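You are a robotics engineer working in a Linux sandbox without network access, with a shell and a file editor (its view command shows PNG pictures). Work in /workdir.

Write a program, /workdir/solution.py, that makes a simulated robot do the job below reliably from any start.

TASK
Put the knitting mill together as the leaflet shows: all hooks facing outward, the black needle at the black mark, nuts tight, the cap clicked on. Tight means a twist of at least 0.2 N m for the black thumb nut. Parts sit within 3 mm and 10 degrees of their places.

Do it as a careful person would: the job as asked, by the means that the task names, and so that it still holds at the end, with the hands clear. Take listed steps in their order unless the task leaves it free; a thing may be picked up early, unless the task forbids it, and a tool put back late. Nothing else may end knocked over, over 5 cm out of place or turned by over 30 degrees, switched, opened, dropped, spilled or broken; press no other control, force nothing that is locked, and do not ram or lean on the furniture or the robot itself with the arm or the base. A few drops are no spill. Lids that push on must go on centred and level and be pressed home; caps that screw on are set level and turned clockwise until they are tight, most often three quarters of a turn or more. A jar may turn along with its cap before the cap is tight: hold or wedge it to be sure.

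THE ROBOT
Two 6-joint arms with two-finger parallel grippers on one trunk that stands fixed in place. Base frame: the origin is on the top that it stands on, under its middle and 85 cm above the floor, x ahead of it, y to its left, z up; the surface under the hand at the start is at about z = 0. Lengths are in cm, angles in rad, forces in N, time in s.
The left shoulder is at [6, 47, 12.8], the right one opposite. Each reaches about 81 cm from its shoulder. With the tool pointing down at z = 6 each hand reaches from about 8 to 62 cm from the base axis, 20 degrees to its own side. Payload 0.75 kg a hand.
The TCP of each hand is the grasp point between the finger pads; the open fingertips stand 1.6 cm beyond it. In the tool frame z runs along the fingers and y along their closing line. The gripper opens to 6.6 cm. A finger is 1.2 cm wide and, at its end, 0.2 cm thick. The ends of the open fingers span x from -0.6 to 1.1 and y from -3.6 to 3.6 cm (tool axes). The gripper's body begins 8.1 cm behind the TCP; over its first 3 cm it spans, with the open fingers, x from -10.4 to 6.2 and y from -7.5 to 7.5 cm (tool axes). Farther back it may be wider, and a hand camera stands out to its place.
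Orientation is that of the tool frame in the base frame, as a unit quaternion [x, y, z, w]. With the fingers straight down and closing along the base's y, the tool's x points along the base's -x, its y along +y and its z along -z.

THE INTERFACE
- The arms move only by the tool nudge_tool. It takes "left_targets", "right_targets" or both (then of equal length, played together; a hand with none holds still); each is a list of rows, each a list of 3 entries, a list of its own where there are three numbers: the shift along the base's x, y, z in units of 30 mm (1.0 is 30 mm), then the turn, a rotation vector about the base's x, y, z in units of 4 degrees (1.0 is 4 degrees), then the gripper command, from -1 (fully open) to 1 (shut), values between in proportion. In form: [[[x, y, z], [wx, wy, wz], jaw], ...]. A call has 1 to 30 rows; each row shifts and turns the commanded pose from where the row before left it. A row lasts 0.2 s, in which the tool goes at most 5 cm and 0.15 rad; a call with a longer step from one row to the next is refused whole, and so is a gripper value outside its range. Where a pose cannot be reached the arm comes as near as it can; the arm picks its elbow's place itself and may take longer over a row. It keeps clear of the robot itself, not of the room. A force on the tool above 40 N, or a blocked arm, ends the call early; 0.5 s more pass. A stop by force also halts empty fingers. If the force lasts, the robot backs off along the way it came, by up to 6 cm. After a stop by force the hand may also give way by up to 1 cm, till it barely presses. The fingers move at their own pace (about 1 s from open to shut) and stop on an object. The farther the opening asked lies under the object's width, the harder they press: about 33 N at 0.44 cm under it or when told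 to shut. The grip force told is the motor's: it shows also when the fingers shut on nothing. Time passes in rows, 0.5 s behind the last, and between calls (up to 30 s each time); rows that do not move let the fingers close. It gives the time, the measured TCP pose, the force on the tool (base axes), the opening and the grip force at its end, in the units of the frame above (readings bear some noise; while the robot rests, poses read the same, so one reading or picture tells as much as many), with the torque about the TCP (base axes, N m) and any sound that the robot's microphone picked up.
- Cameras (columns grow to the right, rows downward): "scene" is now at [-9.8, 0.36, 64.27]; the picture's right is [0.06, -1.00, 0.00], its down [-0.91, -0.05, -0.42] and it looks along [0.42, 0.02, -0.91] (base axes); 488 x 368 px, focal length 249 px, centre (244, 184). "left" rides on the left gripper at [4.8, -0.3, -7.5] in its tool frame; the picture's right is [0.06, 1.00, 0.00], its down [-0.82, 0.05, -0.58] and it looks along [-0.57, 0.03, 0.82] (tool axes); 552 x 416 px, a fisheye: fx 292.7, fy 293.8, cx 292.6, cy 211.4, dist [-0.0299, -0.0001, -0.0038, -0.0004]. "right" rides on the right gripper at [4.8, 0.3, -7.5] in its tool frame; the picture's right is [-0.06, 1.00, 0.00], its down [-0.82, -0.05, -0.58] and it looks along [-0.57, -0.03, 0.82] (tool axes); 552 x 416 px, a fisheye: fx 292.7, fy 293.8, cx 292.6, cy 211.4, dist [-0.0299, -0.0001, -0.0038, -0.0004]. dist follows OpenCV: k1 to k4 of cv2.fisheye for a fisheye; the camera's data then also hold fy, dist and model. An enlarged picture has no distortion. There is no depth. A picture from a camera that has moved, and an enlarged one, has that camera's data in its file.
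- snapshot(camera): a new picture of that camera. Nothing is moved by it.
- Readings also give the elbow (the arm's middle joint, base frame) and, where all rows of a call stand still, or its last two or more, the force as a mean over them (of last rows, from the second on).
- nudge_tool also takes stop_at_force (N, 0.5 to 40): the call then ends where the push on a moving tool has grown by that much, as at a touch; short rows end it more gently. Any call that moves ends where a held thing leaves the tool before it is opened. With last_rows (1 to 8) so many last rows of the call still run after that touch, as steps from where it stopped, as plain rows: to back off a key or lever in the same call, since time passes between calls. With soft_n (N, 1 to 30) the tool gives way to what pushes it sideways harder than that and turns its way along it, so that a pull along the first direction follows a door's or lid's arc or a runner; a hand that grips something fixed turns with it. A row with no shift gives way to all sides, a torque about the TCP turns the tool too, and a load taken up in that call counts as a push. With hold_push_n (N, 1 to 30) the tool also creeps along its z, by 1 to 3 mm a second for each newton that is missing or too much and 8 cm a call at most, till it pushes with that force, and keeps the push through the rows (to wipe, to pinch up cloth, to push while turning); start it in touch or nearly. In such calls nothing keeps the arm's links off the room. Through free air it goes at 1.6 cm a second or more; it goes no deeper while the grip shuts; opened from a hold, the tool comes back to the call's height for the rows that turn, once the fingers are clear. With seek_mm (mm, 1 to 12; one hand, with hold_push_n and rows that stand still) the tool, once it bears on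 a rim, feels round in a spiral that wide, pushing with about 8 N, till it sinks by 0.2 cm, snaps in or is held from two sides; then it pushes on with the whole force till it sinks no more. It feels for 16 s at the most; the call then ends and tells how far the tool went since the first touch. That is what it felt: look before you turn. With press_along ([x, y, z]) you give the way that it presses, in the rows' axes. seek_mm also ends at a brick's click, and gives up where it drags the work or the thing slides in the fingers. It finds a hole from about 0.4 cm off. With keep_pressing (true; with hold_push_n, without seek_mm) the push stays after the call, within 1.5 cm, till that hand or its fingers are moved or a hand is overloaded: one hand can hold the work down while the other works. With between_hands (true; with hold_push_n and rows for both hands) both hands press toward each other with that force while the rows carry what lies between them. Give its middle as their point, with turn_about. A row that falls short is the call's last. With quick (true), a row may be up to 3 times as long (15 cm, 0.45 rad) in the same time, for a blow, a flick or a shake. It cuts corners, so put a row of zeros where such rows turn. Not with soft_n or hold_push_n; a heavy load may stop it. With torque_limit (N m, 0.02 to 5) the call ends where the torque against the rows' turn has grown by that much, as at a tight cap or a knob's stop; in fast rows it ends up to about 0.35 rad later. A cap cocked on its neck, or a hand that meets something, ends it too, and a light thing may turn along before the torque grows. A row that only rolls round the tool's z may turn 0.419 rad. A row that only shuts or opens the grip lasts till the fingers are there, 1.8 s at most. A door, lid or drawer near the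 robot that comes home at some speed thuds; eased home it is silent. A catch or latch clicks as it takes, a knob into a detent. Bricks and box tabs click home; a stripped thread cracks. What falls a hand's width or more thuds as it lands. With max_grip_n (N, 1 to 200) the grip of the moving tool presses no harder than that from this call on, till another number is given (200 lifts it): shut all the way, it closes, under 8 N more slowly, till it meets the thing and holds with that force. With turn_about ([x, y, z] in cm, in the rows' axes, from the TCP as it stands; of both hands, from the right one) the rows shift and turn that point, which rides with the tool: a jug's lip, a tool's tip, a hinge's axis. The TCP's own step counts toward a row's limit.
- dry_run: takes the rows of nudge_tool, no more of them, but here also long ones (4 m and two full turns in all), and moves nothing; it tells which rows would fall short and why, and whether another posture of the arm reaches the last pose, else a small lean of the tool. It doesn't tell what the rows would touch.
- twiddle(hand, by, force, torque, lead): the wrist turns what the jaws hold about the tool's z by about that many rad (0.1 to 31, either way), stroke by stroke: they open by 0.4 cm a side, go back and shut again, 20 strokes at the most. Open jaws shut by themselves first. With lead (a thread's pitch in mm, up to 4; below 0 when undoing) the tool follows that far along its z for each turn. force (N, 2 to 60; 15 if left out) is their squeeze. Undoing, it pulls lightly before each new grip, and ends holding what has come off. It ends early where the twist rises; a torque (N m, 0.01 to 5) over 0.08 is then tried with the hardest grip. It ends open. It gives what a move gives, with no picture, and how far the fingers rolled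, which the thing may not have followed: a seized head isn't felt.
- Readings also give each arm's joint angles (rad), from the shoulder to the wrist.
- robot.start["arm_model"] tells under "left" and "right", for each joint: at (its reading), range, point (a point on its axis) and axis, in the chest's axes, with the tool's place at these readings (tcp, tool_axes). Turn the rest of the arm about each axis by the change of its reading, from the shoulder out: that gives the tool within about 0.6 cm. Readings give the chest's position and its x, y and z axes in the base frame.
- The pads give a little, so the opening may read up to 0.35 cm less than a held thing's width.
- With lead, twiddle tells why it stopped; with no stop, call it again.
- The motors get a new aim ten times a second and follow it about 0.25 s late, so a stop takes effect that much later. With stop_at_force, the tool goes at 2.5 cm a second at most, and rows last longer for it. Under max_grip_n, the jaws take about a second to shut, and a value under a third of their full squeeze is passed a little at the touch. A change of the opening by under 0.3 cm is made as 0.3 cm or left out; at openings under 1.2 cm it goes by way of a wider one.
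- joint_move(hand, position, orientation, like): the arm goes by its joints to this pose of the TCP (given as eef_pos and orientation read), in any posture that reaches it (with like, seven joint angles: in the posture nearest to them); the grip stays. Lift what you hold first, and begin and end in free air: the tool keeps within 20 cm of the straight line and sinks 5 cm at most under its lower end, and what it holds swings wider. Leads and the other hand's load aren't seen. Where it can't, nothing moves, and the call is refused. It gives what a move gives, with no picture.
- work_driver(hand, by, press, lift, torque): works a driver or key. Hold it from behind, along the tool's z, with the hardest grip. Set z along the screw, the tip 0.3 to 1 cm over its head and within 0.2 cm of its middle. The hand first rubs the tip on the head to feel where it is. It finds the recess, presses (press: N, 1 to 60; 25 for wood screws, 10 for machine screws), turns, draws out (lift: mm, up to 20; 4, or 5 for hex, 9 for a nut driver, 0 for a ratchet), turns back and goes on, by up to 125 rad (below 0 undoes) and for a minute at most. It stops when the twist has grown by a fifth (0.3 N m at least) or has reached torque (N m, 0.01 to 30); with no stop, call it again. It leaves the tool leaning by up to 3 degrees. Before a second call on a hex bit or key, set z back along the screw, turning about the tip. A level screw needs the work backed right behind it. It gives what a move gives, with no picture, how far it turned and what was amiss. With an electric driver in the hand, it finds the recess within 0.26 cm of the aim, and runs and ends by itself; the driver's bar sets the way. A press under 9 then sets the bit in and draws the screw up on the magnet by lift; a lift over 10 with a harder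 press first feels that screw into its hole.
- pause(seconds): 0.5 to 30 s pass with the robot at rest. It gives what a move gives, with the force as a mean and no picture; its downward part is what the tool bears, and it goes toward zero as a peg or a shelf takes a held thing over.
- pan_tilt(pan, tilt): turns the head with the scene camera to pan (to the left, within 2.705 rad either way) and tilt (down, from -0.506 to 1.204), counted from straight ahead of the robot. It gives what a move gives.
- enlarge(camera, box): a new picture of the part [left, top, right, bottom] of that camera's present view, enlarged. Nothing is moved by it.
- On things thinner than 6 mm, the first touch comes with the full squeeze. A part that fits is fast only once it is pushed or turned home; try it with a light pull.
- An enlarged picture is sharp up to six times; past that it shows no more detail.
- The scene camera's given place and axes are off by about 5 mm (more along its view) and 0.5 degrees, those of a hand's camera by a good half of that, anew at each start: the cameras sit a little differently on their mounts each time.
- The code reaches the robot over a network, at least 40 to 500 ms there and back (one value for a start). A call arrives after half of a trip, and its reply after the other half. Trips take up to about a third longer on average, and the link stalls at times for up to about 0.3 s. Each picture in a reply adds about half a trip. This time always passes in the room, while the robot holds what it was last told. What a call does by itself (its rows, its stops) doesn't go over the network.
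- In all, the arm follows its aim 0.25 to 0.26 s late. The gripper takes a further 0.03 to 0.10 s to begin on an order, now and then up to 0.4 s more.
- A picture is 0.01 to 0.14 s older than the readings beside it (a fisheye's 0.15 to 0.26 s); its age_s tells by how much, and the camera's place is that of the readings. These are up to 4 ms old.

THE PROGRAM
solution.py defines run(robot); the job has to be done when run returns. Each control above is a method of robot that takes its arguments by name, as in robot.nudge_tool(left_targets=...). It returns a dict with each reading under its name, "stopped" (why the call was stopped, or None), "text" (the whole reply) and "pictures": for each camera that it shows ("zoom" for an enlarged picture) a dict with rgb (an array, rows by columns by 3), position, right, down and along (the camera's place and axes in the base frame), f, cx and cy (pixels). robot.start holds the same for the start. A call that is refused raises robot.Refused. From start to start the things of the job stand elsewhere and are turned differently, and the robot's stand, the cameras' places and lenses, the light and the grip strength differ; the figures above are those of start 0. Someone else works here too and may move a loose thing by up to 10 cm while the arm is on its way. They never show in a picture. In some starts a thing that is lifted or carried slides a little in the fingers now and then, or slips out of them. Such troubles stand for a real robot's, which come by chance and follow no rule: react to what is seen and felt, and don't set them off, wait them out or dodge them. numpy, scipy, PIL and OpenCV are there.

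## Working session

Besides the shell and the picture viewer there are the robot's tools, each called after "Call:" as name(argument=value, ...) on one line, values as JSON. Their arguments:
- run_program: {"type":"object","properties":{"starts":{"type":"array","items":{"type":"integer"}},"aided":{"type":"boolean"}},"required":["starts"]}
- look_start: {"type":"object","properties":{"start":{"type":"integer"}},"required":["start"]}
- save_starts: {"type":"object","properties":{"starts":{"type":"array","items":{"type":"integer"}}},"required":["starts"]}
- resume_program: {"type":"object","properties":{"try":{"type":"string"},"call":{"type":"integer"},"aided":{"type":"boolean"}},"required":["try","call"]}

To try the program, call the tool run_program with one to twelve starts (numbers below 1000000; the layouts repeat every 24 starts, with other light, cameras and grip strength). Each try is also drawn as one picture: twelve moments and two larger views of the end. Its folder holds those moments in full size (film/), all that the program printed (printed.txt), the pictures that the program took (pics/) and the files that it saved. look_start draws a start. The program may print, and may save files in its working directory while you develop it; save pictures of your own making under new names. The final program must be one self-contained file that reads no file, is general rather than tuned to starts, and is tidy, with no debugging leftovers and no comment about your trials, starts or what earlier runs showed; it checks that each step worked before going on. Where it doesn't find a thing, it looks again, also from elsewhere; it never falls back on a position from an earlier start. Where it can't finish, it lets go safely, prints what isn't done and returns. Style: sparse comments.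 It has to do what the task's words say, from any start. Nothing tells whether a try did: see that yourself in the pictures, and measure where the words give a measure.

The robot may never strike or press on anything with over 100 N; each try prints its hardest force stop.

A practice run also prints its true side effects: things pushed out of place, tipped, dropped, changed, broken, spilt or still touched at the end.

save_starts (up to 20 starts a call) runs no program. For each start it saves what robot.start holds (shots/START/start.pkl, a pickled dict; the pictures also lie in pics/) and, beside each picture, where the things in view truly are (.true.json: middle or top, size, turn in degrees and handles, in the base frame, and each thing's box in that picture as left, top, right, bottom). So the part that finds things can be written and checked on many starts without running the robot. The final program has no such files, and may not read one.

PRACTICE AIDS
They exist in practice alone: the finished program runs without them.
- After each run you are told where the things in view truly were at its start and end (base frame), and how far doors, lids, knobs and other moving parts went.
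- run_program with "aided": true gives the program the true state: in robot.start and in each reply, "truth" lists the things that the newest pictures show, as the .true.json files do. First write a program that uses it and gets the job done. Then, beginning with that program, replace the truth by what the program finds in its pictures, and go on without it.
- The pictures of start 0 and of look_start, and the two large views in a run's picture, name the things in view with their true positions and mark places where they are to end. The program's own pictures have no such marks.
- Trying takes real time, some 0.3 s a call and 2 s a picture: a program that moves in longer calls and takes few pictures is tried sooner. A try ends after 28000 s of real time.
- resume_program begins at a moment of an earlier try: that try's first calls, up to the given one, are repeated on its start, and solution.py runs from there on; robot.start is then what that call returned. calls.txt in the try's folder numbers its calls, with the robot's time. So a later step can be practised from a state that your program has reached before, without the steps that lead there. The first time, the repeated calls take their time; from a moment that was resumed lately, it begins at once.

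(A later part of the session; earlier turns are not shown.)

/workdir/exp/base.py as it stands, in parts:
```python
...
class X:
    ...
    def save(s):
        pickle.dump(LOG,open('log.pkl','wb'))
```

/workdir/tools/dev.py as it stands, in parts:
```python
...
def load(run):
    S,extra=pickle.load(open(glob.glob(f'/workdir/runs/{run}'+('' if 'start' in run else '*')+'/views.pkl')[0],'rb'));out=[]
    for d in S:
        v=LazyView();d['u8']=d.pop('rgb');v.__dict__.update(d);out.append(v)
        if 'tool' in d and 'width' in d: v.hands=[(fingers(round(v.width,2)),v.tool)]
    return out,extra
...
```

Call:
run_program(starts=[136,137,138,139,140,141,142,143,144,145,146,178])

```text
start 136: the program ran to its end; ended at 1321 s after 700 calls; force stops 0; side effects: none; picture: runs/063_start136/film.png
truly, at the start (base frame, cm): yellow gear ring middle [24.8, 32.2, 1.6], turned 166.0 degrees; teal clamp ring middle [24.8, -24.0, 1.4], turned -50.0 degrees; black hook needle middle [11.0, 21.4, 4.5], turned -180.0 degrees; blue hook needle middle [11.0, 17.8, 4.5], turned -180.0 degrees; blue hook needle middle [11.0, 14.2, 4.5], turned -180.0 degrees; blue hook needle middle [11.0, -14.2, 4.5], turned -180.0 degrees; blue hook needle middle [11.0, -17.8, 4.5], turned -180.0 degrees; blue hook needle middle [11.0, -21.4, 4.5], turned -180.0 degrees; blue hook needle middle [11.0, -25.0, 4.5], turned -180.0 degrees; blue hook needle middle [11.0, -28.6, 4.5], turned -180.0 degrees; blue hook needle middle [11.0, -32.2, 4.5], turned -180.0 degrees; blue hook needle middle [11.0, 32.2, 4.5], turned -180.0 degrees; blue hook needle middle [11.0, 28.6, 4.5], turned -180.0 degrees; blue hook needle middle [11.0, 25.0, 4.5], turned -180.0 degrees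; white crank wheel middle [10.9, -2.8, 4.2], turned -90.0 degrees; green yarn guide middle [36.8, 16.2, 1.2], turned -38.0 degrees
truly, at the end (base frame, cm): yellow gear ring middle [23.6, -0.2, 3.0], turned 82.0 degrees; teal clamp ring middle [23.6, -0.1, 4.4], turned -63.0 degrees; black hook needle middle [18.5, 0.1, 8.1], turned 176.0 degrees; blue hook needle middle [26.3, 4.1, 8.1], turned 57.0 degrees; blue hook needle middle [28.1, 2.2, 8.1], turned 27.0 degrees; blue hook needle middle [28.6, -0.4, 8.1], turned -3.0 degrees; blue hook needle middle [27.8, -2.9, 8.1], turned -33.0 degrees; blue hook needle middle [25.9, -4.6, 8.1], turned -63.0 degrees; blue hook needle middle [23.3, -5.2, 8.1], turned -93.0 degrees; blue hook needle middle [20.8, -4.4, 8.1], turned -123.0 degrees; blue hook needle middle [19.1, -2.5, 8.1], turned -153.0 degrees; blue hook needle middle [19.3, 2.6, 8.1], turned 147.0 degrees; blue hook needle middle [21.2, 4.4, 8.1], turned 117.0 degrees; blue hook needle middle [23.9, 4.8, 8.1], turned 88.0 degrees; white crank wheel middle [17.3, -7.0, 5.6], turned -93.0 degrees; green yarn guide middle [30.0, 3.8, 6.5], turned 32.0 degrees
The mill is put together.

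start 137: the program ran to its end; ended at 1369 s after 708 calls; force stops 0; side effects: none; picture: runs/063_start137/film.png
truly, at the start (base frame, cm): yellow gear ring middle [23.0, 32.1, 1.6], turned -143.0 degrees; teal clamp ring middle [24.8, -24.0, 1.4], turned -50.0 degrees; black hook needle middle [11.0, 21.4, 4.5], turned 180.0 degrees; blue hook needle middle [11.0, 17.8, 4.5], turned 180.0 degrees; blue hook needle middle [11.0, 14.2, 4.5], turned 180.0 degrees; blue hook needle middle [11.0, -25.0, 4.5], turned 180.0 degrees; blue hook needle middle [11.0, -28.6, 4.5], turned 180.0 degrees; blue hook needle middle [11.0, -32.2, 4.5], turned 180.0 degrees; blue hook needle middle [11.0, 32.2, 4.5], turned 180.0 degrees; blue hook needle middle [11.0, 28.6, 4.5], turned 180.0 degrees; blue hook needle middle [11.0, 25.0, 4.5], turned 180.0 degrees; white crank wheel middle [10.9, -2.8, 4.2], turned -90.0 degrees; green yarn guide middle [22.9, 19.0, 1.5], turned 59.0 degrees; orange row counter middle [-0.1, 24.0, 1.1], turned -167.0 degrees; black thumb nut middle [11.1, 9.2, 1.7], turned -90.0 degrees; black thumb nut middle [11.1, 4.0, 1.7], turned -90.0 degrees
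truly, at the end (base frame, cm): yellow gear ring middle [23.7, 0.0, 3.0], turned -124.0 degrees; teal clamp ring middle [23.8, -0.2, 4.4], turned -61.0 degrees; black hook needle middle [18.7, 0.1, 8.1], turned 179.0 degrees; blue hook needle middle [26.5, 4.3, 8.1], turned 59.0 degrees; blue hook needle middle [28.2, 2.3, 8.1], turned 29.0 degrees; blue hook needle middle [28.8, -0.2, 8.1], turned -1.0 degrees; blue hook needle middle [28.2, -2.7, 8.1], turned -31.0 degrees; blue hook needle middle [26.2, -4.5, 8.1], turned -61.0 degrees; blue hook needle middle [23.7, -5.1, 8.1], turned -91.0 degrees; blue hook needle middle [21.2, -4.4, 8.1], turned -122.0 degrees; blue hook needle middle [19.4, -2.5, 8.1], turned -151.0 degrees; blue hook needle middle [19.5, 2.6, 8.1], turned 149.0 degrees; blue hook needle middle [21.3, 4.3, 8.1], turned 119.0 degrees; blue hook needle middle [23.9, 5.0, 8.1], turned 89.0 degrees; white crank wheel middle [17.6, -7.0, 5.6], turned -92.0 degrees; green yarn guide middle [30.3, 4.2, 6.6], turned 34.0 degrees
truly, parts that move: eyelet press lever turns from 0 (shut) to 50 (open) degrees: -0 at the start, -0 to -0 on the way, -0 at the end
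The mill is put together.

start 138: the program ran to its end; ended at 1408 s after 727 calls; force stops 0; side effects: none; picture: runs/063_start138/film.png
truly, at the start (base frame, cm): yellow gear ring middle [32.4, 26.1, 1.6], turned -82.0 degrees; teal clamp ring middle [24.8, -24.0, 1.4], turned -50.0 degrees; black hook needle middle [11.0, 21.4, 4.5], turned 180.0 degrees; blue hook needle middle [11.0, 17.8, 4.5], turned 180.0 degrees; blue hook needle middle [11.0, 14.2, 4.5], turned 180.0 degrees; blue hook needle middle [11.0, -14.2, 4.5], turned 180.0 degrees; blue hook needle middle [11.0, -17.8, 4.5], turned 180.0 degrees; blue hook needle middle [11.0, -21.4, 4.5], turned 180.0 degrees; blue hook needle middle [11.0, -25.0, 4.5], turned 180.0 degrees; blue hook needle middle [11.0, -28.6, 4.5], turned 180.0 degrees; blue hook needle middle [11.0, -32.2, 4.5], turned 180.0 degrees; blue hook needle middle [11.0, 32.2, 4.5], turned 180.0 degrees; blue hook needle middle [11.0, 28.6, 4.5], turned 180.0 degrees; blue hook needle middle [11.0, 25.0, 4.5], turned 180.0 degrees; white crank wheel middle [10.9, -2.8, 4.2], turned -90.0 degrees; green yarn guide middle [35.6, 14.2, 0.8], turned -155.0 degrees
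truly, at the end (base frame, cm): yellow gear ring middle [23.6, -0.2, 3.0], turned -164.0 degrees; teal clamp ring middle [23.6, -0.2, 4.4], turned -62.0 degrees; black hook needle middle [18.6, 0.0, 8.1], turned 178.0 degrees; blue hook needle middle [26.3, 4.1, 8.1], turned 58.0 degrees; blue hook needle middle [28.1, 2.2, 8.1], turned 28.0 degrees; blue hook needle middle [28.6, -0.4, 8.1], turned -2.0 degrees; blue hook needle middle [27.9, -2.9, 8.1], turned -32.0 degrees; blue hook needle middle [26.0, -4.6, 8.1], turned -62.0 degrees; blue hook needle middle [23.4, -5.2, 8.1], turned -92.0 degrees; blue hook needle middle [20.9, -4.4, 8.1], turned -122.0 degrees; blue hook needle middle [19.1, -2.5, 8.1], turned -152.0 degrees; blue hook needle middle [19.3, 2.5, 8.1], turned 148.0 degrees; blue hook needle middle [21.3, 4.3, 8.1], turned 118.0 degrees; blue hook needle middle [23.8, 4.9, 8.1], turned 88.0 degrees; white crank wheel middle [17.3, -7.0, 5.6], turned -92.0 degrees; green yarn guide middle [30.1, 4.0, 6.6], turned 33.0 degrees
The mill is put together.

start 139: the program ran to its end; ended at 69 s after 33 calls; force stops 0; side effects: none; picture: runs/063_start139/film.png
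truly, at the start (base frame, cm): yellow gear ring middle [31.4, 29.2, 1.5], turned 96.0 degrees; teal clamp ring middle [24.8, -24.0, 1.4], turned -50.0 degrees; black hook needle middle [11.0, 21.4, 4.5], turned -180.0 degrees; blue hook needle middle [11.0, 17.8, 4.5], turned -180.0 degrees; blue hook needle middle [11.0, 14.2, 4.5], turned -180.0 degrees; blue hook needle middle [11.0, -14.2, 4.5], turned -180.0 degrees; blue hook needle middle [11.0, -17.8, 4.5], turned -180.0 degrees; blue hook needle middle [11.0, -21.4, 4.5], turned -180.0 degrees; blue hook needle middle [11.0, -25.0, 4.5], turned -180.0 degrees; blue hook needle middle [11.0, -28.6, 4.5], turned -180.0 degrees; blue hook needle middle [11.0, -32.2, 4.5], turned -180.0 degrees; blue hook needle middle [11.0, 32.2, 4.5], turned -180.0 degrees; blue hook needle middle [11.0, 28.6, 4.5], turned -180.0 degrees; blue hook needle middle [11.0, 25.0, 4.5], turned -180.0 degrees; white crank wheel middle [10.9, -2.8, 4.2], turned -90.0 degrees; green yarn guide middle [21.9, 17.2, 1.5], turned 171.0 degrees
truly, at the end (base frame, cm): yellow gear ring middle [31.4, 29.2, 1.5], turned 96.0 degrees; teal clamp ring middle [24.8, -24.0, 1.4], turned -50.0 degrees; black hook needle middle [11.0, 21.4, 4.5], turned -180.0 degrees; blue hook needle middle [11.0, 17.8, 4.5], turned -180.0 degrees; blue hook needle middle [11.0, 14.2, 4.5], turned -180.0 degrees; blue hook needle middle [11.0, -14.2, 4.5], turned -180.0 degrees; blue hook needle middle [11.0, -17.8, 4.5], turned -180.0 degrees; blue hook needle middle [11.0, -21.4, 4.5], turned -180.0 degrees; blue hook needle middle [11.0, -25.0, 4.5], turned -180.0 degrees; blue hook needle middle [11.0, -28.6, 4.5], turned -180.0 degrees; blue hook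 needle middle [11.0, -32.2, 4.5], turned -180.0 degrees; blue hook needle middle [11.0, 32.2, 4.5], turned -180.0 degrees; blue hook needle middle [11.0, 28.6, 4.5], turned -180.0 degrees; blue hook needle middle [11.0, 25.0, 4.5], turned -180.0 degrees; white crank wheel middle [10.9, -2.8, 4.2], turned -90.0 degrees; green yarn guide middle [21.9, 17.2, 1.5], turned 171.0 degrees
Stopped: the left camera does not show the mill well enough.
Not fitted: yellow gear ring, teal clamp ring, black thumb nut, black thumb nut, black needle, blue needle, blue needle, blue needle, blue needle, blue needle, blue needle, blue needle, blue needle, blue needle, blue needle, blue needle, white crank wheel, red cap, orange row counter, green yarn guide

start 140: the program ran to its end; ended at 1189 s after 690 calls; force stops 0; side effects: none; picture: runs/063_start140/film.png
truly, at the start (base frame, cm): yellow gear ring middle [25.5, 34.8, 1.5], turned -19.0 degrees; teal clamp ring middle [24.8, -24.0, 1.4], turned -50.0 degrees; black hook needle middle [11.0, 21.4, 4.5], turned 180.0 degrees; blue hook needle middle [11.0, 17.8, 4.5], turned 180.0 degrees; blue hook needle middle [11.0, 14.2, 4.5], turned 180.0 degrees; blue hook needle middle [11.0, -17.8, 4.5], turned 180.0 degrees; blue hook needle middle [11.0, -21.4, 4.5], turned 180.0 degrees; blue hook needle middle [11.0, -25.0, 4.5], turned 180.0 degrees; blue hook needle middle [11.0, -28.6, 4.5], turned 180.0 degrees; blue hook needle middle [11.0, -32.2, 4.5], turned 180.0 degrees; blue hook needle middle [11.0, 32.2, 4.5], turned 180.0 degrees; blue hook needle middle [11.0, 28.6, 4.5], turned 180.0 degrees; blue hook needle middle [11.0, 25.0, 4.5], turned 180.0 degrees; white crank wheel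 middle [10.9, -2.8, 4.2], turned -90.0 degrees; green yarn guide middle [19.6, 14.8, 1.5], turned -74.0 degrees; orange row counter middle [6.1, 23.0, 1.1], turned 74.0 degrees
truly, at the end (base frame, cm): yellow gear ring middle [23.7, 0.0, 3.0], turned -101.0 degrees; teal clamp ring middle [23.8, 0.0, 4.4], turned -62.0 degrees; black hook needle middle [18.6, 0.1, 8.1], turned 178.0 degrees; blue hook needle middle [26.3, 4.2, 8.1], turned 58.0 degrees; blue hook needle middle [28.1, 2.3, 8.1], turned 28.0 degrees; blue hook needle middle [28.7, -0.2, 8.1], turned -2.0 degrees; blue hook needle middle [28.0, -2.7, 8.1], turned -32.0 degrees; blue hook needle middle [26.1, -4.5, 8.1], turned -62.0 degrees; blue hook needle middle [23.5, -5.1, 8.1], turned -92.0 degrees; blue hook needle middle [21.0, -4.4, 8.1], turned -122.0 degrees; blue hook needle middle [19.3, -2.4, 8.1], turned -152.0 degrees; blue hook needle middle [19.4, 2.7, 8.1], turned 149.0 degrees; blue hook needle middle [21.3, 4.4, 8.1], turned 118.0 degrees; blue hook needle middle [23.8, 5.0, 8.1], turned 89.0 degrees; white crank wheel middle [17.5, -7.0, 5.6], turned -95.0 degrees; green yarn guide middle [30.1, 4.1, 6.5], turned 33.0 degrees
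The mill is put together.

start 141: the program ran to its end; ended at 1241 s after 682 calls; force stops 0; side effects: none; picture: runs/063_start141/film.png
truly, at the start (base frame, cm): yellow gear ring middle [23.6, 37.7, 1.3], turned -101.0 degrees; teal clamp ring middle [24.8, -24.0, 1.4], turned -50.0 degrees; black hook needle middle [11.0, 21.4, 4.5], turned -180.0 degrees; blue hook needle middle [11.0, 17.8, 4.5], turned -180.0 degrees; blue hook needle middle [11.0, 14.2, 4.5], turned -180.0 degrees; blue hook needle middle [11.0, -14.2, 4.5], turned -180.0 degrees; blue hook needle middle [11.0, -17.8, 4.5], turned -180.0 degrees; blue hook needle middle [11.0, -21.4, 4.5], turned -180.0 degrees; blue hook needle middle [11.0, -25.0, 4.5], turned -180.0 degrees; blue hook needle middle [11.0, -28.6, 4.5], turned -180.0 degrees; blue hook needle middle [11.0, -32.2, 4.5], turned -180.0 degrees; blue hook needle middle [11.0, 32.2, 4.5], turned -180.0 degrees; blue hook needle middle [11.0, 28.6, 4.5], turned -180.0 degrees; blue hook needle middle [11.0, 25.0, 4.5], turned -180.0 degrees; white crank wheel middle [10.9, -2.8, 4.2], turned -90.0 degrees; green yarn guide middle [28.3, 18.5, 1.5], turned 116.0 degrees
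truly, at the end (base frame, cm): yellow gear ring middle [23.7, 0.0, 3.0], turned 176.0 degrees; teal clamp ring middle [23.8, -0.1, 4.4], turned -61.0 degrees; black hook needle middle [18.7, 0.1, 8.1], turned 179.0 degrees; blue hook needle middle [26.3, 4.3, 8.1], turned 59.0 degrees; blue hook needle middle [28.1, 2.4, 8.1], turned 29.0 degrees; blue hook needle middle [28.8, -0.2, 8.1], turned -1.0 degrees; blue hook needle middle [28.0, -2.7, 8.1], turned -31.0 degrees; blue hook needle middle [26.2, -4.4, 8.1], turned -61.0 degrees; blue hook needle middle [23.7, -5.1, 8.1], turned -91.0 degrees; blue hook needle middle [21.1, -4.4, 8.1], turned -121.0 degrees; blue hook needle middle [19.4, -2.5, 8.1], turned -151.0 degrees; blue hook needle middle [19.4, 2.6, 8.1], turned 149.0 degrees; blue hook needle middle [21.3, 4.4, 8.1], turned 119.0 degrees; blue hook needle middle [23.9, 5.0, 8.1], turned 89.0 degrees; white crank wheel middle [17.6, -7.1, 5.6], turned -92.0 degrees; green yarn guide middle [30.1, 4.2, 6.5], turned 34.0 degrees
The mill is put together.

start 142: the program ran to its end; ended at 1424 s after 790 calls; force stops 0; side effects: none; picture: runs/063_start142/film.png
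truly, at the start (base frame, cm): yellow gear ring middle [28.4, 32.4, 1.5], turned 177.0 degrees; teal clamp ring middle [24.8, -24.0, 1.4], turned -50.0 degrees; black hook needle middle [11.0, 21.4, 4.5], turned -180.0 degrees; blue hook needle middle [11.0, 17.8, 4.5], turned -180.0 degrees; blue hook needle middle [11.0, 14.2, 4.5], turned -180.0 degrees; blue hook needle middle [11.0, -14.2, 4.5], turned -180.0 degrees; blue hook needle middle [11.0, -17.8, 4.5], turned -180.0 degrees; blue hook needle middle [11.0, -21.4, 4.5], turned -180.0 degrees; blue hook needle middle [11.0, -25.0, 4.5], turned -180.0 degrees; blue hook needle middle [11.0, -28.6, 4.5], turned -180.0 degrees; blue hook needle middle [11.0, -32.2, 4.5], turned -180.0 degrees; blue hook needle middle [11.0, 32.2, 4.5], turned -180.0 degrees; blue hook needle middle [11.0, 28.6, 4.5], turned -180.0 degrees; blue hook needle middle [11.0, 25.0, 4.5], turned -180.0 degrees; white crank wheel middle [10.9, -2.8, 4.2], turned -90.0 degrees; green yarn guide middle [40.5, 20.9, 0.6], turned -162.0 degrees
truly, at the end (base frame, cm): yellow gear ring middle [23.7, 0.1, 3.0], turned 75.0 degrees; teal clamp ring middle [23.7, 0.1, 4.4], turned -62.0 degrees; black hook needle middle [18.7, 0.3, 8.1], turned 178.0 degrees; blue hook needle middle [26.3, 4.4, 8.1], turned 58.0 degrees; blue hook needle middle [28.1, 2.5, 8.1], turned 28.0 degrees; blue hook needle middle [28.8, 0.0, 8.1], turned -2.0 degrees; blue hook needle middle [28.0, -2.5, 8.1], turned -32.0 degrees; blue hook needle middle [26.1, -4.3, 8.1], turned -59.0 degrees; blue hook needle middle [23.6, -5.0, 8.1], turned -92.0 degrees; blue hook needle middle [21.1, -4.1, 8.1], turned -122.0 degrees; blue hook needle middle [19.3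, -2.3, 8.1], turned -152.0 degrees; blue hook needle middle [19.5, 2.7, 8.1], turned 148.0 degrees; blue hook needle middle [21.3, 4.6, 8.1], turned 118.0 degrees; blue hook needle middle [23.9, 5.2, 8.1], turned 88.0 degrees; white crank wheel middle [17.6, -6.9, 5.6], turned -91.0 degrees; green yarn guide middle [30.2, 4.3, 6.6], turned 33.0 degrees
The mill is put together.

start 143: the program ran to its end; ended at 1380 s after 704 calls; force stops 0; side effects: none; picture: runs/063_start143/film.png
truly, at the start (base frame, cm): yellow gear ring middle [31.7, 34.1, 1.3], turned 120.0 degrees; teal clamp ring middle [24.8, -24.0, 1.4], turned -50.0 degrees; black hook needle middle [11.0, 21.4, 4.5], turned -180.0 degrees; blue hook needle middle [11.0, 17.8, 4.5], turned -180.0 degrees; blue hook needle middle [11.0, 14.2, 4.5], turned -180.0 degrees; blue hook needle middle [11.0, -21.4, 4.5], turned -180.0 degrees; blue hook needle middle [11.0, -25.0, 4.5], turned -180.0 degrees; blue hook needle middle [11.0, -28.6, 4.5], turned -180.0 degrees; blue hook needle middle [11.0, -32.2, 4.5], turned -180.0 degrees; blue hook needle middle [11.0, 32.2, 4.5], turned -180.0 degrees; blue hook needle middle [11.0, 28.6, 4.5], turned -180.0 degrees; blue hook needle middle [11.0, 25.0, 4.5], turned -180.0 degrees; white crank wheel middle [10.9, -2.8, 4.2], turned -90.0 degrees; green yarn guide middle [34.5, 20.7, 1.1], turned 26.0 degrees; orange row counter middle [15.3, 19.7, 2.0], turned -2.0 degrees; black thumb nut middle [11.1, 9.2, 1.7], turned -90.0 degrees
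truly, at the end (base frame, cm): yellow gear ring middle [23.9, 0.0, 3.0], turned 118.0 degrees; teal clamp ring middle [23.8, 0.0, 4.4], turned -62.0 degrees; black hook needle middle [18.8, 0.1, 8.1], turned 178.0 degrees; blue hook needle middle [26.4, 4.4, 8.1], turned 59.0 degrees; blue hook needle middle [28.2, 2.5, 8.1], turned 28.0 degrees; blue hook needle middle [28.8, -0.1, 8.1], turned -2.0 degrees; blue hook needle middle [28.1, -2.6, 8.1], turned -32.0 degrees; blue hook needle middle [26.2, -4.4, 8.1], turned -62.0 degrees; blue hook needle middle [23.6, -5.1, 8.1], turned -92.0 degrees; blue hook needle middle [21.1, -4.3, 8.1], turned -121.0 degrees; blue hook needle middle [19.4, -2.4, 8.1], turned -152.0 degrees; blue hook needle middle [19.5, 2.7, 8.1], turned 148.0 degrees; blue hook needle middle [21.4, 4.5, 8.1], turned 118.0 degrees; blue hook needle middle [24.0, 5.0, 8.1], turned 89.0 degrees; white crank wheel middle [17.6, -6.9, 5.6], turned -94.0 degrees; green yarn guide middle [30.2, 4.3, 6.6], turned 33.0 degrees
The mill is put together.

start 144: the program ran to its end; ended at 1282 s after 683 calls; force stops 0; side effects: none; picture: runs/063_start144/film.png
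truly, at the start (base frame, cm): yellow gear ring middle [32.4, 31.1, 1.4], turned -71.0 degrees; teal clamp ring middle [24.8, -24.0, 1.4], turned -50.0 degrees; black hook needle middle [11.0, 21.4, 4.5], turned -180.0 degrees; blue hook needle middle [11.0, 17.8, 4.5], turned -180.0 degrees; blue hook needle middle [11.0, 14.2, 4.5], turned -180.0 degrees; blue hook needle middle [11.0, -32.2, 4.5], turned -180.0 degrees; blue hook needle middle [11.0, 32.2, 4.5], turned -180.0 degrees; blue hook needle middle [11.0, 28.6, 4.5], turned -180.0 degrees; blue hook needle middle [11.0, 25.0, 4.5], turned -180.0 degrees; white crank wheel middle [10.9, -2.8, 4.2], turned -90.0 degrees; green yarn guide middle [19.4, 24.0, 1.5], turned -78.0 degrees; orange row counter middle [-0.1, 26.0, 1.1], turned 157.0 degrees; black thumb nut middle [11.1, 9.2, 1.7], turned -90.0 degrees; black thumb nut middle [11.1, 4.0, 1.7], turned -90.0 degrees; eyelet press lever middle [39.5, -48.0, 29.9], turned to -0.0 degrees (shut 0.0, open 50.0); eyelet press ram middle [42.0, -48.0, 10.9], slid to 0.0 (shut 0.0, open 2.2)
truly, at the end (base frame, cm): yellow gear ring middle [23.8, -0.1, 3.0], turned -72.0 degrees; teal clamp ring middle [23.9, 0.0, 4.4], turned -61.0 degrees; black hook needle middle [18.8, 0.1, 8.1], turned 178.0 degrees; blue hook needle middle [26.4, 4.2, 8.1], turned 59.0 degrees; blue hook needle middle [28.2, 2.3, 8.1], turned 29.0 degrees; blue hook needle middle [28.9, -0.2, 8.1], turned -2.0 degrees; blue hook needle middle [28.2, -2.7, 8.1], turned -32.0 degrees; blue hook needle middle [26.3, -4.6, 8.1], turned -61.0 degrees; blue hook needle middle [23.8, -5.1, 8.1], turned -91.0 degrees; blue hook needle middle [21.3, -4.4, 8.1], turned -121.0 degrees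; blue hook needle middle [19.4, -2.6, 8.1], turned -152.0 degrees; blue hook needle middle [19.5, 2.5, 8.1], turned 149.0 degrees; blue hook needle middle [21.4, 4.3, 8.1], turned 119.0 degrees; blue hook needle middle [23.9, 5.0, 8.1], turned 89.0 degrees; white crank wheel middle [17.7, -7.0, 5.6], turned -94.0 degrees; green yarn guide middle [30.2, 4.2, 6.6], turned 34.0 degrees
truly, parts that move: eyelet press lever turns from 0 (shut) to 50 (open) degrees: -0 at the start, -0 to -0 on the way, -0 at the end; eyelet press ram slides from 0 (shut) to 22 (open) mm: 0 at the start, 0 to 0 on the way, 0 at the end
The mill is put together.

start 145: the program ran to its end; ended at 10 s after 6 calls; force stops 2, the hardest at 40 N; side effects: none; picture: runs/063_start145/film.png
truly, at the start (base frame, cm): yellow gear ring middle [29.7, 35.4, 1.3], turned -26.0 degrees; teal clamp ring middle [24.8, -24.0, 1.4], turned -50.0 degrees; black hook needle middle [11.0, 21.4, 4.5], turned -180.0 degrees; blue hook needle middle [11.0, 17.8, 4.5], turned -180.0 degrees; blue hook needle middle [11.0, 14.2, 4.5], turned -180.0 degrees; blue hook needle middle [11.1, -14.2, 4.5], turned -180.0 degrees; blue hook needle middle [11.1, -17.8, 4.5], turned -180.0 degrees; blue hook needle middle [11.1, -21.4, 4.5], turned -180.0 degrees; blue hook needle middle [11.1, -25.0, 4.5], turned -180.0 degrees; blue hook needle middle [11.1, -28.6, 4.5], turned -180.0 degrees; blue hook needle middle [11.1, -32.2, 4.5], turned -180.0 degrees; blue hook needle middle [11.0, 32.2, 4.5], turned -180.0 degrees; blue hook needle middle [11.0, 28.6, 4.5], turned -180.0 degrees; blue hook needle middle [11.0, 25.0, 4.5], turned -180.0 degrees; white crank wheel middle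 [10.9, -2.8, 4.2], turned -90.0 degrees; green yarn guide middle [36.3, 14.9, 1.2], turned -28.0 degrees
truly, at the end (base frame, cm): yellow gear ring middle [29.7, 35.4, 1.3], turned -26.0 degrees; teal clamp ring middle [24.8, -24.0, 1.4], turned -50.0 degrees; black hook needle middle [11.0, 21.4, 4.5], turned -180.0 degrees; blue hook needle middle [11.0, 17.8, 4.5], turned -180.0 degrees; blue hook needle middle [11.0, 14.2, 4.5], turned -180.0 degrees; blue hook needle middle [11.1, -14.2, 4.5], turned -180.0 degrees; blue hook needle middle [11.1, -17.8, 4.5], turned -180.0 degrees; blue hook needle middle [11.1, -21.4, 4.5], turned -180.0 degrees; blue hook needle middle [11.1, -25.0, 4.5], turned -180.0 degrees; blue hook needle middle [11.1, -28.6, 4.5], turned -180.0 degrees; blue hook needle middle [11.1, -32.2, 4.5], turned -180.0 degrees; blue hook needle middle [11.0, 32.2, 4.5], turned -180.0 degrees; blue hook needle middle [11.0, 28.6, 4.5], turned -180.0 degrees; blue hook needle middle [11.0, 25.0, 4.5], turned -180.0 degrees; white crank wheel middle [10.9, -2.8, 4.2], turned -90.0 degrees; green yarn guide middle [36.3, 14.9, 1.2], turned -28.0 degrees
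Stopped: the right arm was stopped on its way: stopped in row 5 (right hand): the force on the tool passed its limit at 40 N (the readings are from after the stop); the commanded pose is now the measured one.
Not fitted: yellow gear ring, teal clamp ring, black thumb nut, black thumb nut, black needle, blue needle, blue needle, blue needle, blue needle, blue needle, blue needle, blue needle, blue needle, blue needle, blue needle, blue needle, white crank wheel, red cap, orange row counter, green yarn guide

start 146: the program ran to its end; ended at 1466 s after 883 calls; force stops 0; side effects: none; picture: runs/063_start146/film.png
truly, at the start (base frame, cm): yellow gear ring middle [27.2, 29.3, 1.6], turned 92.0 degrees; teal clamp ring middle [24.8, -24.0, 1.4], turned -50.0 degrees; black hook needle middle [11.0, 21.4, 4.5], turned 180.0 degrees; blue hook needle middle [11.0, 17.8, 4.5], turned 180.0 degrees; blue hook needle middle [11.0, 14.2, 4.5], turned 180.0 degrees; blue hook needle middle [11.0, -17.8, 4.5], turned 180.0 degrees; blue hook needle middle [11.0, -21.4, 4.5], turned 180.0 degrees; blue hook needle middle [11.0, -25.0, 4.5], turned 180.0 degrees; blue hook needle middle [11.0, -28.6, 4.5], turned 180.0 degrees; blue hook needle middle [11.0, -32.2, 4.5], turned 180.0 degrees; blue hook needle middle [11.0, 32.2, 4.5], turned 180.0 degrees; blue hook needle middle [11.0, 28.6, 4.5], turned 180.0 degrees; blue hook needle middle [11.0, 25.0, 4.5], turned 180.0 degrees; white crank wheel middle [10.9, -2.8, 4.2], turned -90.0 degrees; green yarn guide middle [28.4, 17.2, 1.5], turned 159.0 degrees; orange row counter middle [3.8, 25.3, 1.1], turned -72.0 degrees
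truly, at the end (base frame, cm): yellow gear ring middle [23.6, 0.0, 3.0], turned 109.0 degrees; teal clamp ring middle [23.6, 0.1, 4.4], turned -62.0 degrees; black hook needle middle [18.6, 0.2, 8.1], turned 178.0 degrees; blue hook needle middle [26.3, 4.3, 8.1], turned 58.0 degrees; blue hook needle middle [28.1, 2.3, 8.1], turned 28.0 degrees; blue hook needle middle [28.6, -0.2, 8.1], turned -2.0 degrees; blue hook needle middle [27.9, -2.6, 8.1], turned -32.0 degrees; blue hook needle middle [26.0, -4.5, 8.1], turned -62.0 degrees; blue hook needle middle [23.5, -5.0, 8.1], turned -92.0 degrees; blue hook needle middle [21.0, -4.3, 8.1], turned -122.0 degrees; blue hook needle middle [19.2, -2.4, 8.1], turned -152.0 degrees; blue hook needle middle [19.4, 2.6, 8.1], turned 148.0 degrees; blue hook needle middle [21.3, 4.5, 8.1], turned 118.0 degrees; blue hook needle middle [23.8, 5.0, 8.1], turned 88.0 degrees; white crank wheel middle [17.4, -6.9, 5.6], turned -95.0 degrees; green yarn guide middle [30.1, 4.1, 6.6], turned 33.0 degrees
The mill is put together.

start 178: the program ran to its end; ended at 3501 s after 4655 calls; force stops 0; side effects: none; picture: runs/063_start178/film.png
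truly, at the start (base frame, cm): yellow gear ring middle [29.9, 29.2, 1.6], turned 166.0 degrees; teal clamp ring middle [24.8, -24.0, 1.4], turned -50.0 degrees; black hook needle middle [11.0, 21.4, 4.5], turned 180.0 degrees; blue hook needle middle [11.0, 17.8, 4.5], turned 180.0 degrees; blue hook needle middle [11.0, -28.6, 4.5], turned 180.0 degrees; blue hook needle middle [11.0, -32.2, 4.5], turned 180.0 degrees; blue hook needle middle [11.0, 32.2, 4.5], turned 180.0 degrees; blue hook needle middle [11.0, 28.6, 4.5], turned 180.0 degrees; blue hook needle middle [11.0, 25.0, 4.5], turned 180.0 degrees; white crank wheel middle [10.9, -2.8, 4.2], turned -90.0 degrees; green yarn guide middle [35.3, -7.6, 1.2], turned -14.0 degrees; orange row counter middle [2.1, 19.2, 1.1], turned 119.0 degrees; black thumb nut middle [11.1, 9.2, 1.7], turned -90.0 degrees; black thumb nut middle [11.1, 4.0, 1.7], turned -90.0 degrees; eyelet press lever middle [39.5, -48.0, 29.9], turned to -0.0 degrees (shut 0.0, open 50.0); eyelet press ram middle [42.0, -48.0, 10.9], slid to 0.0 (shut 0.0, open 2.2)
truly, at the end (base frame, cm): yellow gear ring middle [23.8, 0.0, 3.0], turned 84.0 degrees; teal clamp ring middle [23.9, -0.1, 4.4], turned -62.0 degrees; black hook needle middle [18.8, 0.2, 8.1], turned 178.0 degrees; blue hook needle middle [26.5, 4.4, 8.1], turned 59.0 degrees; blue hook needle middle [28.3, 2.5, 8.1], turned 29.0 degrees; blue hook needle middle [28.9, -0.1, 8.1], turned -2.0 degrees; blue hook needle middle [28.1, -2.6, 8.1], turned -32.0 degrees; blue hook needle middle [26.3, -4.4, 8.1], turned -62.0 degrees; blue hook needle middle [23.8, -5.0, 8.1], turned -92.0 degrees; blue hook needle middle [21.3, -4.3, 8.1], turned -122.0 degrees; blue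 hook needle middle [19.5, -2.4, 8.1], turned -152.0 degrees; blue hook needle middle [19.6, 2.6, 8.1], turned 148.0 degrees; blue hook needle middle [21.5, 4.5, 8.1], turned 118.0 degrees; blue hook needle middle [24.0, 5.0, 8.1], turned 88.0 degrees; white crank wheel middle [17.7, -6.9, 5.6], turned -91.0 degrees; green yarn guide middle [9.8, 0.3, 1.4], turned -91.0 degrees
truly, parts that move: eyelet press lever turns from 0 (shut) to 50 (open) degrees: -0 at the start, -0 to -0 on the way, -0 at the end; eyelet press ram slides from 0 (shut) to 22 (open) mm: 0 at the start, 0 to 0 on the way, 0 at the end
Stopped: the green yarn guide could not be fitted.
Not fitted: green yarn guide
```

```bash
cd /workdir; cat runs/063_start145/calls.txt; ls runs/063_start145/pics runs/063_start145/film; cat runs/063_start139/calls.txt | tr '\n' ';'; ls runs/063_start139/pics | grep png | tr '\n' ' '
```

```text
1 2.2 s nudge_tool
2 4.8 s nudge_tool
3 7.0 s nudge_tool
4 7.9 s nudge_tool
5 8.7 s nudge_tool
6 9.8 s nudge_tool
runs/063_start145/film:
00_0s.png
01_0s.png
02_0s.png
03_7s.png
04_7s.png
05_7s.png
06_7s.png
07_7s.png
08_7s.png
09_10s.png
10_10s.png
11_10s.png

runs/063_start145/pics:
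000_left.json
000_left.png
000_right.json
000_right.png
000_scene.json
000_scene.png
1 2.2 s nudge_tool;2 4.9 s nudge_tool;3 9.1 s nudge_tool;4 11.7 s nudge_tool;5 12.9 s pan_tilt;6 13.0 s snapshot;7 13.1 s enlarge;8 13.4 s snapshot;9 15.8 s enlarge;10 16.0 s enlarge;11 16.2 s enlarge;12 16.6 s enlarge;13 20.1 s enlarge;14 23.1 s enlarge;15 24.2 s enlarge;16 25.1 s enlarge;17 26.4 s enlarge;18 32.8 s nudge_tool;19 32.9 s snapshot;20 37.9 s nudge_tool;21 38.0 s snapshot;22 44.8 s nudge_tool;23 46.0 s nudge_tool;24 46.1 s snapshot;25 50.2 s nudge_tool;26 50.3 s snapshot;27 56.9 s nudge_tool;28 57.0 s snapshot;29 61.9 s nudge_tool;30 62.0 s snapshot;31 65.0 s nudge_tool;32 65.0 s snapshot;33 68.6 s nudge_tool;000_left.png 000_right.png 000_scene.png 007_scene.png 008_zoom.png 009_scene.png 010_zoom.png 011_zoom.png 012_zoom.png 013_zoom.png 014_zoom.png 016_zoom.png 017_zoom.png 018_zoom.png 019_zoom.png 023_left.png 026_left.png 030_left.png 033_left.png 036_left.png 039_left.png 041_left.png 
```

View /workdir/runs/063_start145/film.png

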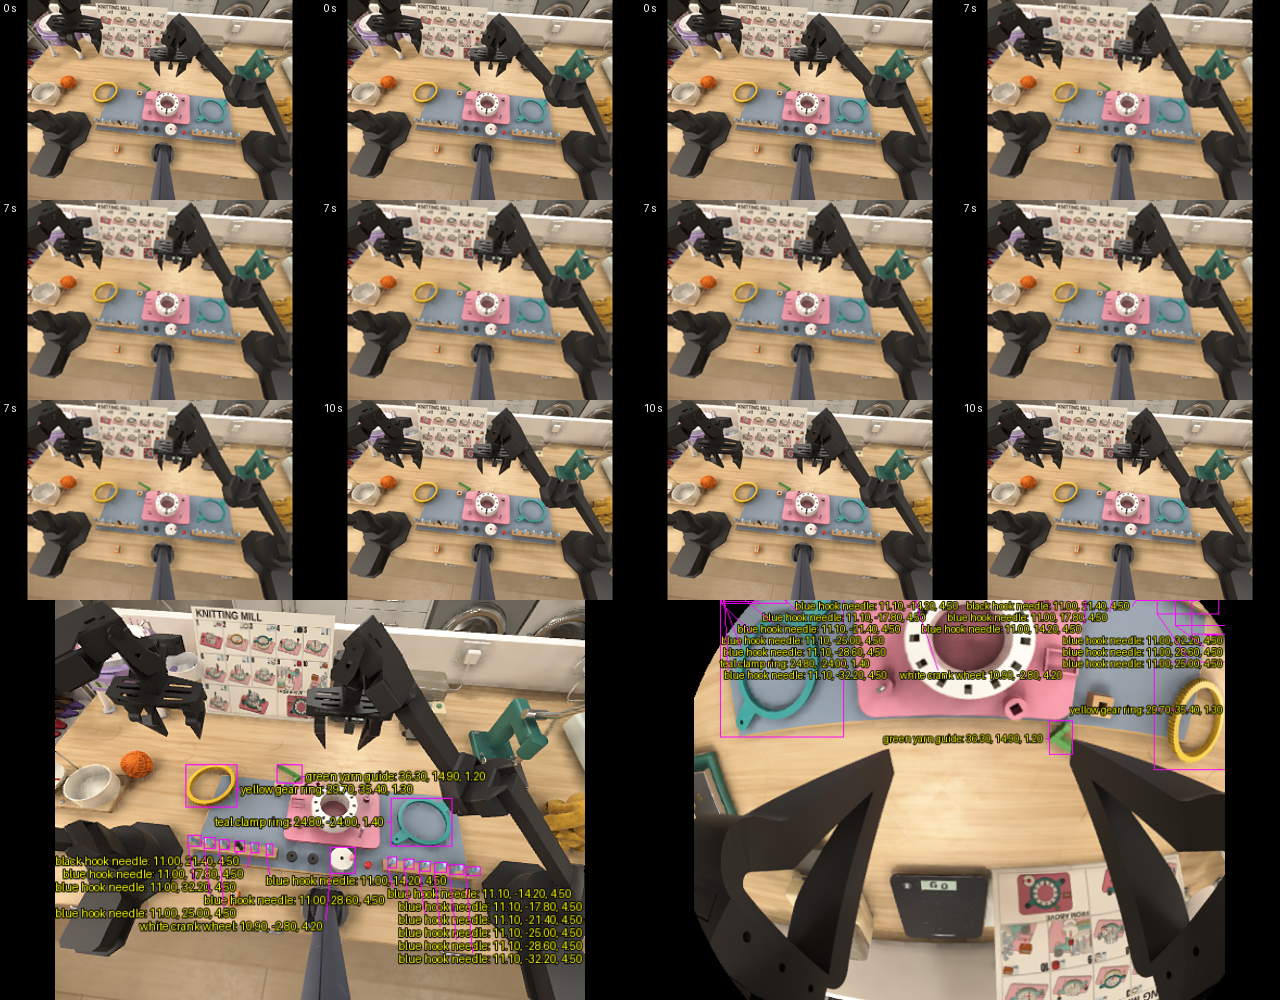

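View /workdir/runs/063_start139/film.png

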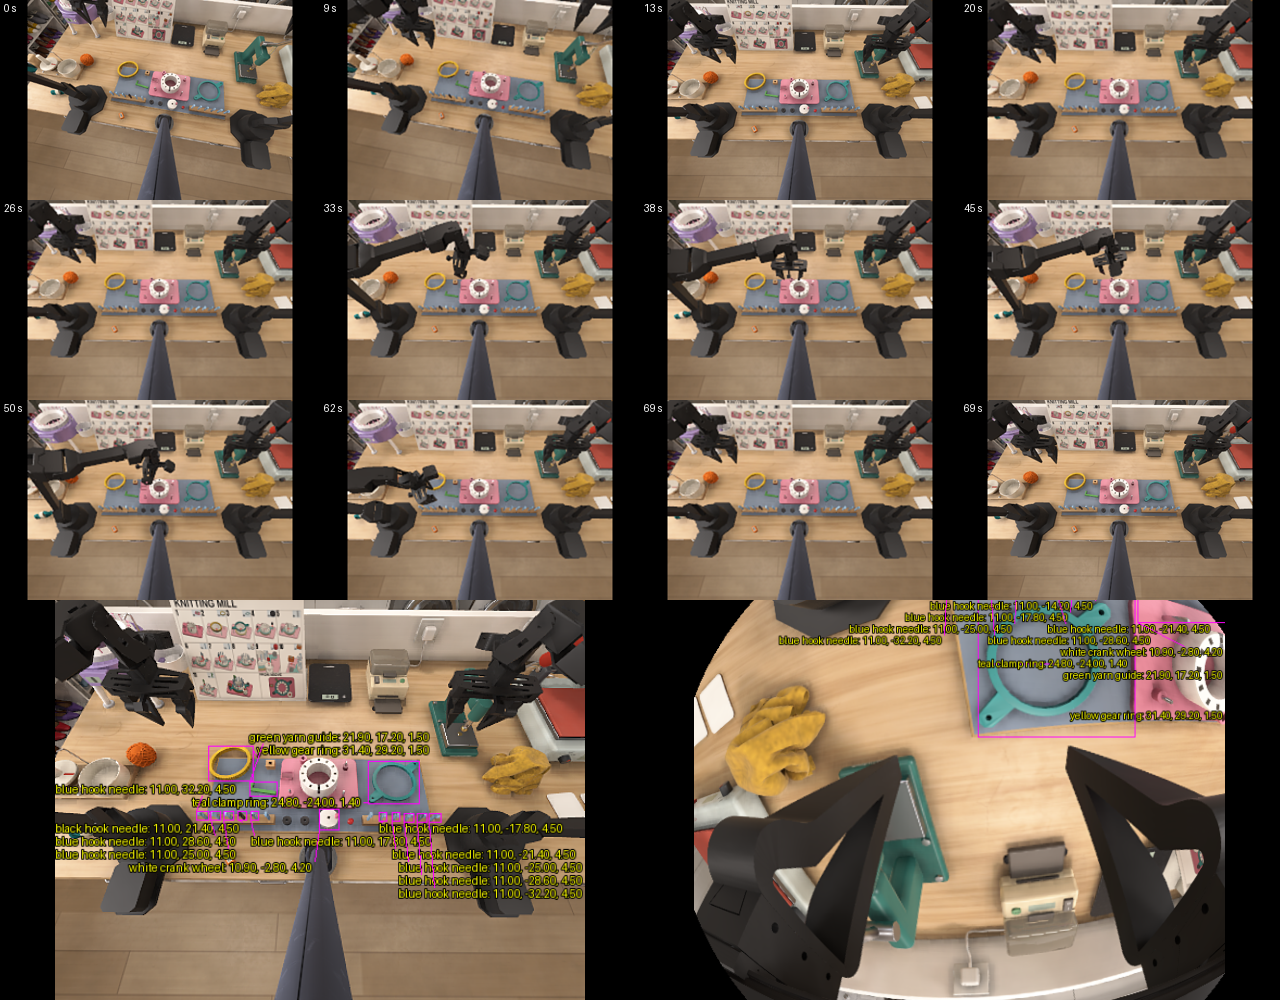

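Call:
save_starts(starts=[139,145])

```text
shots/139: start.pkl, pics/000_scene.true.json, pics/000_right.true.json, pics/000_left.true.json
shots/145: start.pkl, pics/000_scene.true.json, pics/000_right.true.json, pics/000_left.true.json
```

```bash
cd /workdir && for d in runs/062_* runs/063_*; do echo $d $(stat -c %y $d/film.png | cut -c12-19) $(stat -c %y $d/pics/000_scene.png | cut -c12-19); done; python3 - <<'E'
import pickle,numpy as np
from PIL import Image
s=pickle.load(open('shots/145/start.pkl','rb'))
for k in s:
    if k.startswith('right') : print(k,s[k])
d='runs/063_start139/pics/'
L=[Image.open(d+n).convert('RGB').resize((414,312)) for n in '008_zoom.png 023_left.png 026_left.png 030_left.png 033_left.png 036_left.png 039_left.png 041_left.png'.split()]
import glob
P=sorted(glob.glob('runs/063_start178/pics/*_zoom.png'),key=lambda f:int(f.split('/')[-1].split('_')[0]))
print(len(P),P[-3:])
o=Image.new('RGB',(1242,936))
L.append(Image.open('runs/063_start178/film/11_3501s.png').convert('RGB').resize((414,312)))
for i,a in enumerate(L): o.paste(a,(414*(i%3),312*(i//3)))
o.save('tmp/v139.png')
E
awk '{print $4}' runs/063_start178/calls.txt | tail -n +640 | uniq -c | awk '{printf $1" "substr($2,1,3)", "}' | cut -c1-1200; sed -n '/^def spot_drum/,/^def /p' src/e_find.py; sed -n '/def mask/,/^    def [a-z]*(/p' src/b_vision.py | head -30
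```

```text
runs/062_start130 00:00:00 00:00:00
runs/062_start154 00:00:00 00:00:00
runs/063_start136 00:00:00 00:00:00
runs/063_start137 00:00:00 00:00:00
runs/063_start138 00:00:00 00:00:00
runs/063_start139 00:00:00 00:00:00
runs/063_start140 00:00:00 00:00:00
runs/063_start141 00:00:00 00:00:00
runs/063_start142 00:00:00 00:00:00
runs/063_start143 00:00:00 00:00:00
runs/063_start144 00:00:00 00:00:00
runs/063_start145 00:00:00 00:00:00
runs/063_start146 00:00:00 00:00:00
runs/063_start178 00:00:00 00:00:00
right_eef_pos [28.98, 0.12, 22.5]
right_orientation [-0.002, 1.0, -0.009, -0.005]
right_wrist_force [0.4, 1.2, -0.9]
right_torque [-0.33, 0.16, -0.05]
right_grip_width 6.6
right_grasp_force 0.1
right_joint angles [1.117, 0.86, 0.0, 0.201, 0.002, 2.101, 1.114]
right_elbow [17.68, -23.09, 27.82]
105 ['runs/063_start178/pics/4688_zoom.png', 'runs/063_start178/pics/4689_zoom.png', 'runs/063_start178/pics/4690_zoom.png']
2 nud, 1 enl, 6 nud, 1 sna, 1 enl, 8 nud, 1 enl, 8 dry, 2 nud, 1 enl, 7 nud, 1 sna, 1 enl, 10 nud, 176 dry, 1 nud, 1 enl, 6 nud, 1 sna, 1 enl, 11 nud, 261 dry, 2 nud, 1 enl, 6 nud, 1 sna, 1 enl, 8 nud, 259 dry, 1 nud, 1 enl, 6 nud, 1 sna, 1 enl, 11 nud, 358 dry, 1 nud, 1 enl, 6 nud, 1 sna, 1 enl, 9 nud, 442 dry, 1 nud, 1 enl, 6 nud, 1 sna, 1 enl, 9 nud, 507 dry, 1 nud, 1 enl, 6 nud, 1 sna, 1 enl, 11 nud, 535 dry, 1 nud, 1 enl, 6 nud, 1 sna, 1 enl, 8 nud, 568 dry, 1 nud, 1 enl, 6 nud, 1 sna, 1 enl, 7 nud, 603 dry, 1 nud, 1 enl, 7 nud, 1 sna, 6 enl, 40 dry, 1 sna, 5 enl, 40 dry, 
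def spot_drum(view, yaw):
    """The mill's pose from the slots in a view, turned by less than 15 degrees from yaw."""
    light = cv2.GaussianBlur(view.rgb.min(2), (0, 0), 0.7)
    top = SLOTS[0][2, 3]
    best = []
    for level in np.percentile(light, 98.5) * np.array([0.85, 0.75, 0.65]):
        white = (light > level) & (likeness("white", view.rgb) > 0.2)
        for ring in blobs(white, 400)[:5]:
            mask = np.zeros_like(white)
            mask[ring[:, 1], ring[:, 0]] = True
            spots = []
            for b in blobs(ndimage.binary_fill_holes(mask) & ~mask, 6):
                size = np.ptp(view.on_plane(b, top), axis=0).max()
                if 0.3 < size < 1.4 and light[b[:, 1], b[:, 0]].mean() < 0.8 * level:
                    spots.append(b.mean(0))
            while len(spots) > max(5, len(best)):
                P = view.on_plane(np.array(spots), top)
                middle, radius = circle(P)
                off = abs(np.linalg.norm(P[:, :2] - middle, axis=1) - radius)
                if off.max() < 0.25 and 4 < radius < 5.7:
                    best = spots
                    break
                spots.pop(off.argmax())
    if not best:
        return None
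    P = view.on_plane(np.array(best), top)
    middle = circle(P)[0]
    angles = np.arctan2(*(P[:, :2] - middle).T[::-1]) - yaw
    twist = np.angle(np.exp(12j * angles).sum()) / 12
    slots = np.array([SLOTS[k % 12][:3, 3] for k in np.round((angles - twist) / (30 * DEG)).astype(int)])
    guess = pose([*middle, 0], rot(Z * (yaw + twist)))
    prior = np.linalg.cholesky(spread(2, 5)).T * 0.3
    d = least_squares(lambda d: np.r_[(view.project(put(moved(guess, d), slots)) - best).ravel(), prior @ d],
                      np.zeros(6), loss="soft_l1", f_scale=0.3).x
    return moved(guess, d)


class Patch:
    """A square of a view, thinned out, on which poses of a part are tried."""

    def __init__(self, view, part, middle, others):
        half = 1.25 * part.radius * view.scale(middle)
        steps = np.linspace(-half, half, 64)
        uv = (view.project(middle) + np.stack(np.meshgrid(steps, steps), -1)).reshape(-1, 2)
        self.view, self.part, self.uv = view, part, uv[view.shows(uv, 0)]
        self.eye, self.rays = view.T[:3, 3], view.rays(self.uv)
        self.behind, known = cast(view.hands + list(others), self.eye, self.rays)
        x, y = self.uv.round().astype(int).T
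        self.open = {colour: 1.0 * (np.where(known == "hole", "black", known) != colour) for colour in part.colours}
        self.seen = {colour: view.mask(colour)[y, x] * self.open[colour] for colour in part.colours}
        self.faint = dict(self.seen)
        if part is BLUE:  # washed-out blue counts too, except before the board and the clamp ring
            alike = np.isin(known, ("", "teal", "blue"))
            self.faint["blue"] = np.where(alike, self.seen["blue"], view.mask("bluish")[y, x])
        if part is CRANK:  # so does shaded white
            self.faint["white"] = np.maximum(self.seen["white"], view.mask("pale")[y, x] * self.open["white"])

    def drawn(self, T):
        depth, colours = cast([(self.part.shape, T)], self.eye, self.rays)
        return {c: (colours == c) & (depth < self.behind) for c in self.seen}

    def overlap(self, T):
        drawn = self.drawn(T)
        union = sum(np.maximum(self.open[c], 0.25) @ drawn[c] + self.seen[c] @ ~drawn[c] for c in drawn)
        return sum(self.faint[c] @ drawn[c] for c in drawn) / (union + 1)

    def cover(self, T):
        drawn = self.drawn(T)
        return sum(self.faint[c] @ drawn[c] for c in drawn) / (sum(self.open[c] @ drawn[c] for c in drawn) + 1)

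    def rated(self, T, floor, uv):
        """The overlap and pose of the part, turned as T, when it rests at that height and shows about uv."""
        T = raised(T, floor - put(T, self.part.corners)[:, 2].min())
        middle, colour = put(T, self.part.middle), self.part.colours[0]
        goal = self.view.on_plane(uv, middle[2])
        T = moved(T, goal - middle)
        for _ in range(2):
            drawn = self.drawn(T)[colour] & (self.open[colour] > 0)
            if drawn.any():
                T = moved(T, goal - self.view.on_plane(self.uv[drawn].mean(0), middle[2]))
        return self.overlap(T), T


def candidates(view, part, others, least=0.2, leans=(15, 30)):
    def mask(self, colour):
        rgb = cv2.GaussianBlur(self.rgb, (0, 0), 0.7)
        if colour == "white":
            return ramp(rgb.min(2) / np.percentile(rgb.min(2), 99.5), 0.74, 0.88) * likeness(colour, rgb)
        if colour != "black":
            return likeness(colour, rgb)
        grey = ramp(np.ptp(rgb, axis=2) / (rgb.max(2) + 0.02), 0.36, 0.26) * (rgb.min(2) < 0.8)
        reach = 2.5 * self.f[0] / self.T[2, 3]
        weight = grey * rgb.max(2) ** 2 + 1e-3
        around = ndimage.uniform_filter(weight * rgb.max(2), 2 * reach) / ndimage.uniform_filter(weight, 2 * reach)
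        shadow = ramp((rgb[..., 2] - rgb[..., 0]) / (rgb.max(2) + 0.03), 0.05, 0.11)  # keeps the board's hue
        return likeness(colour, rgb, np.maximum(around, 0.3)) * (1 - shadow)

    def sample(self, uv):
```

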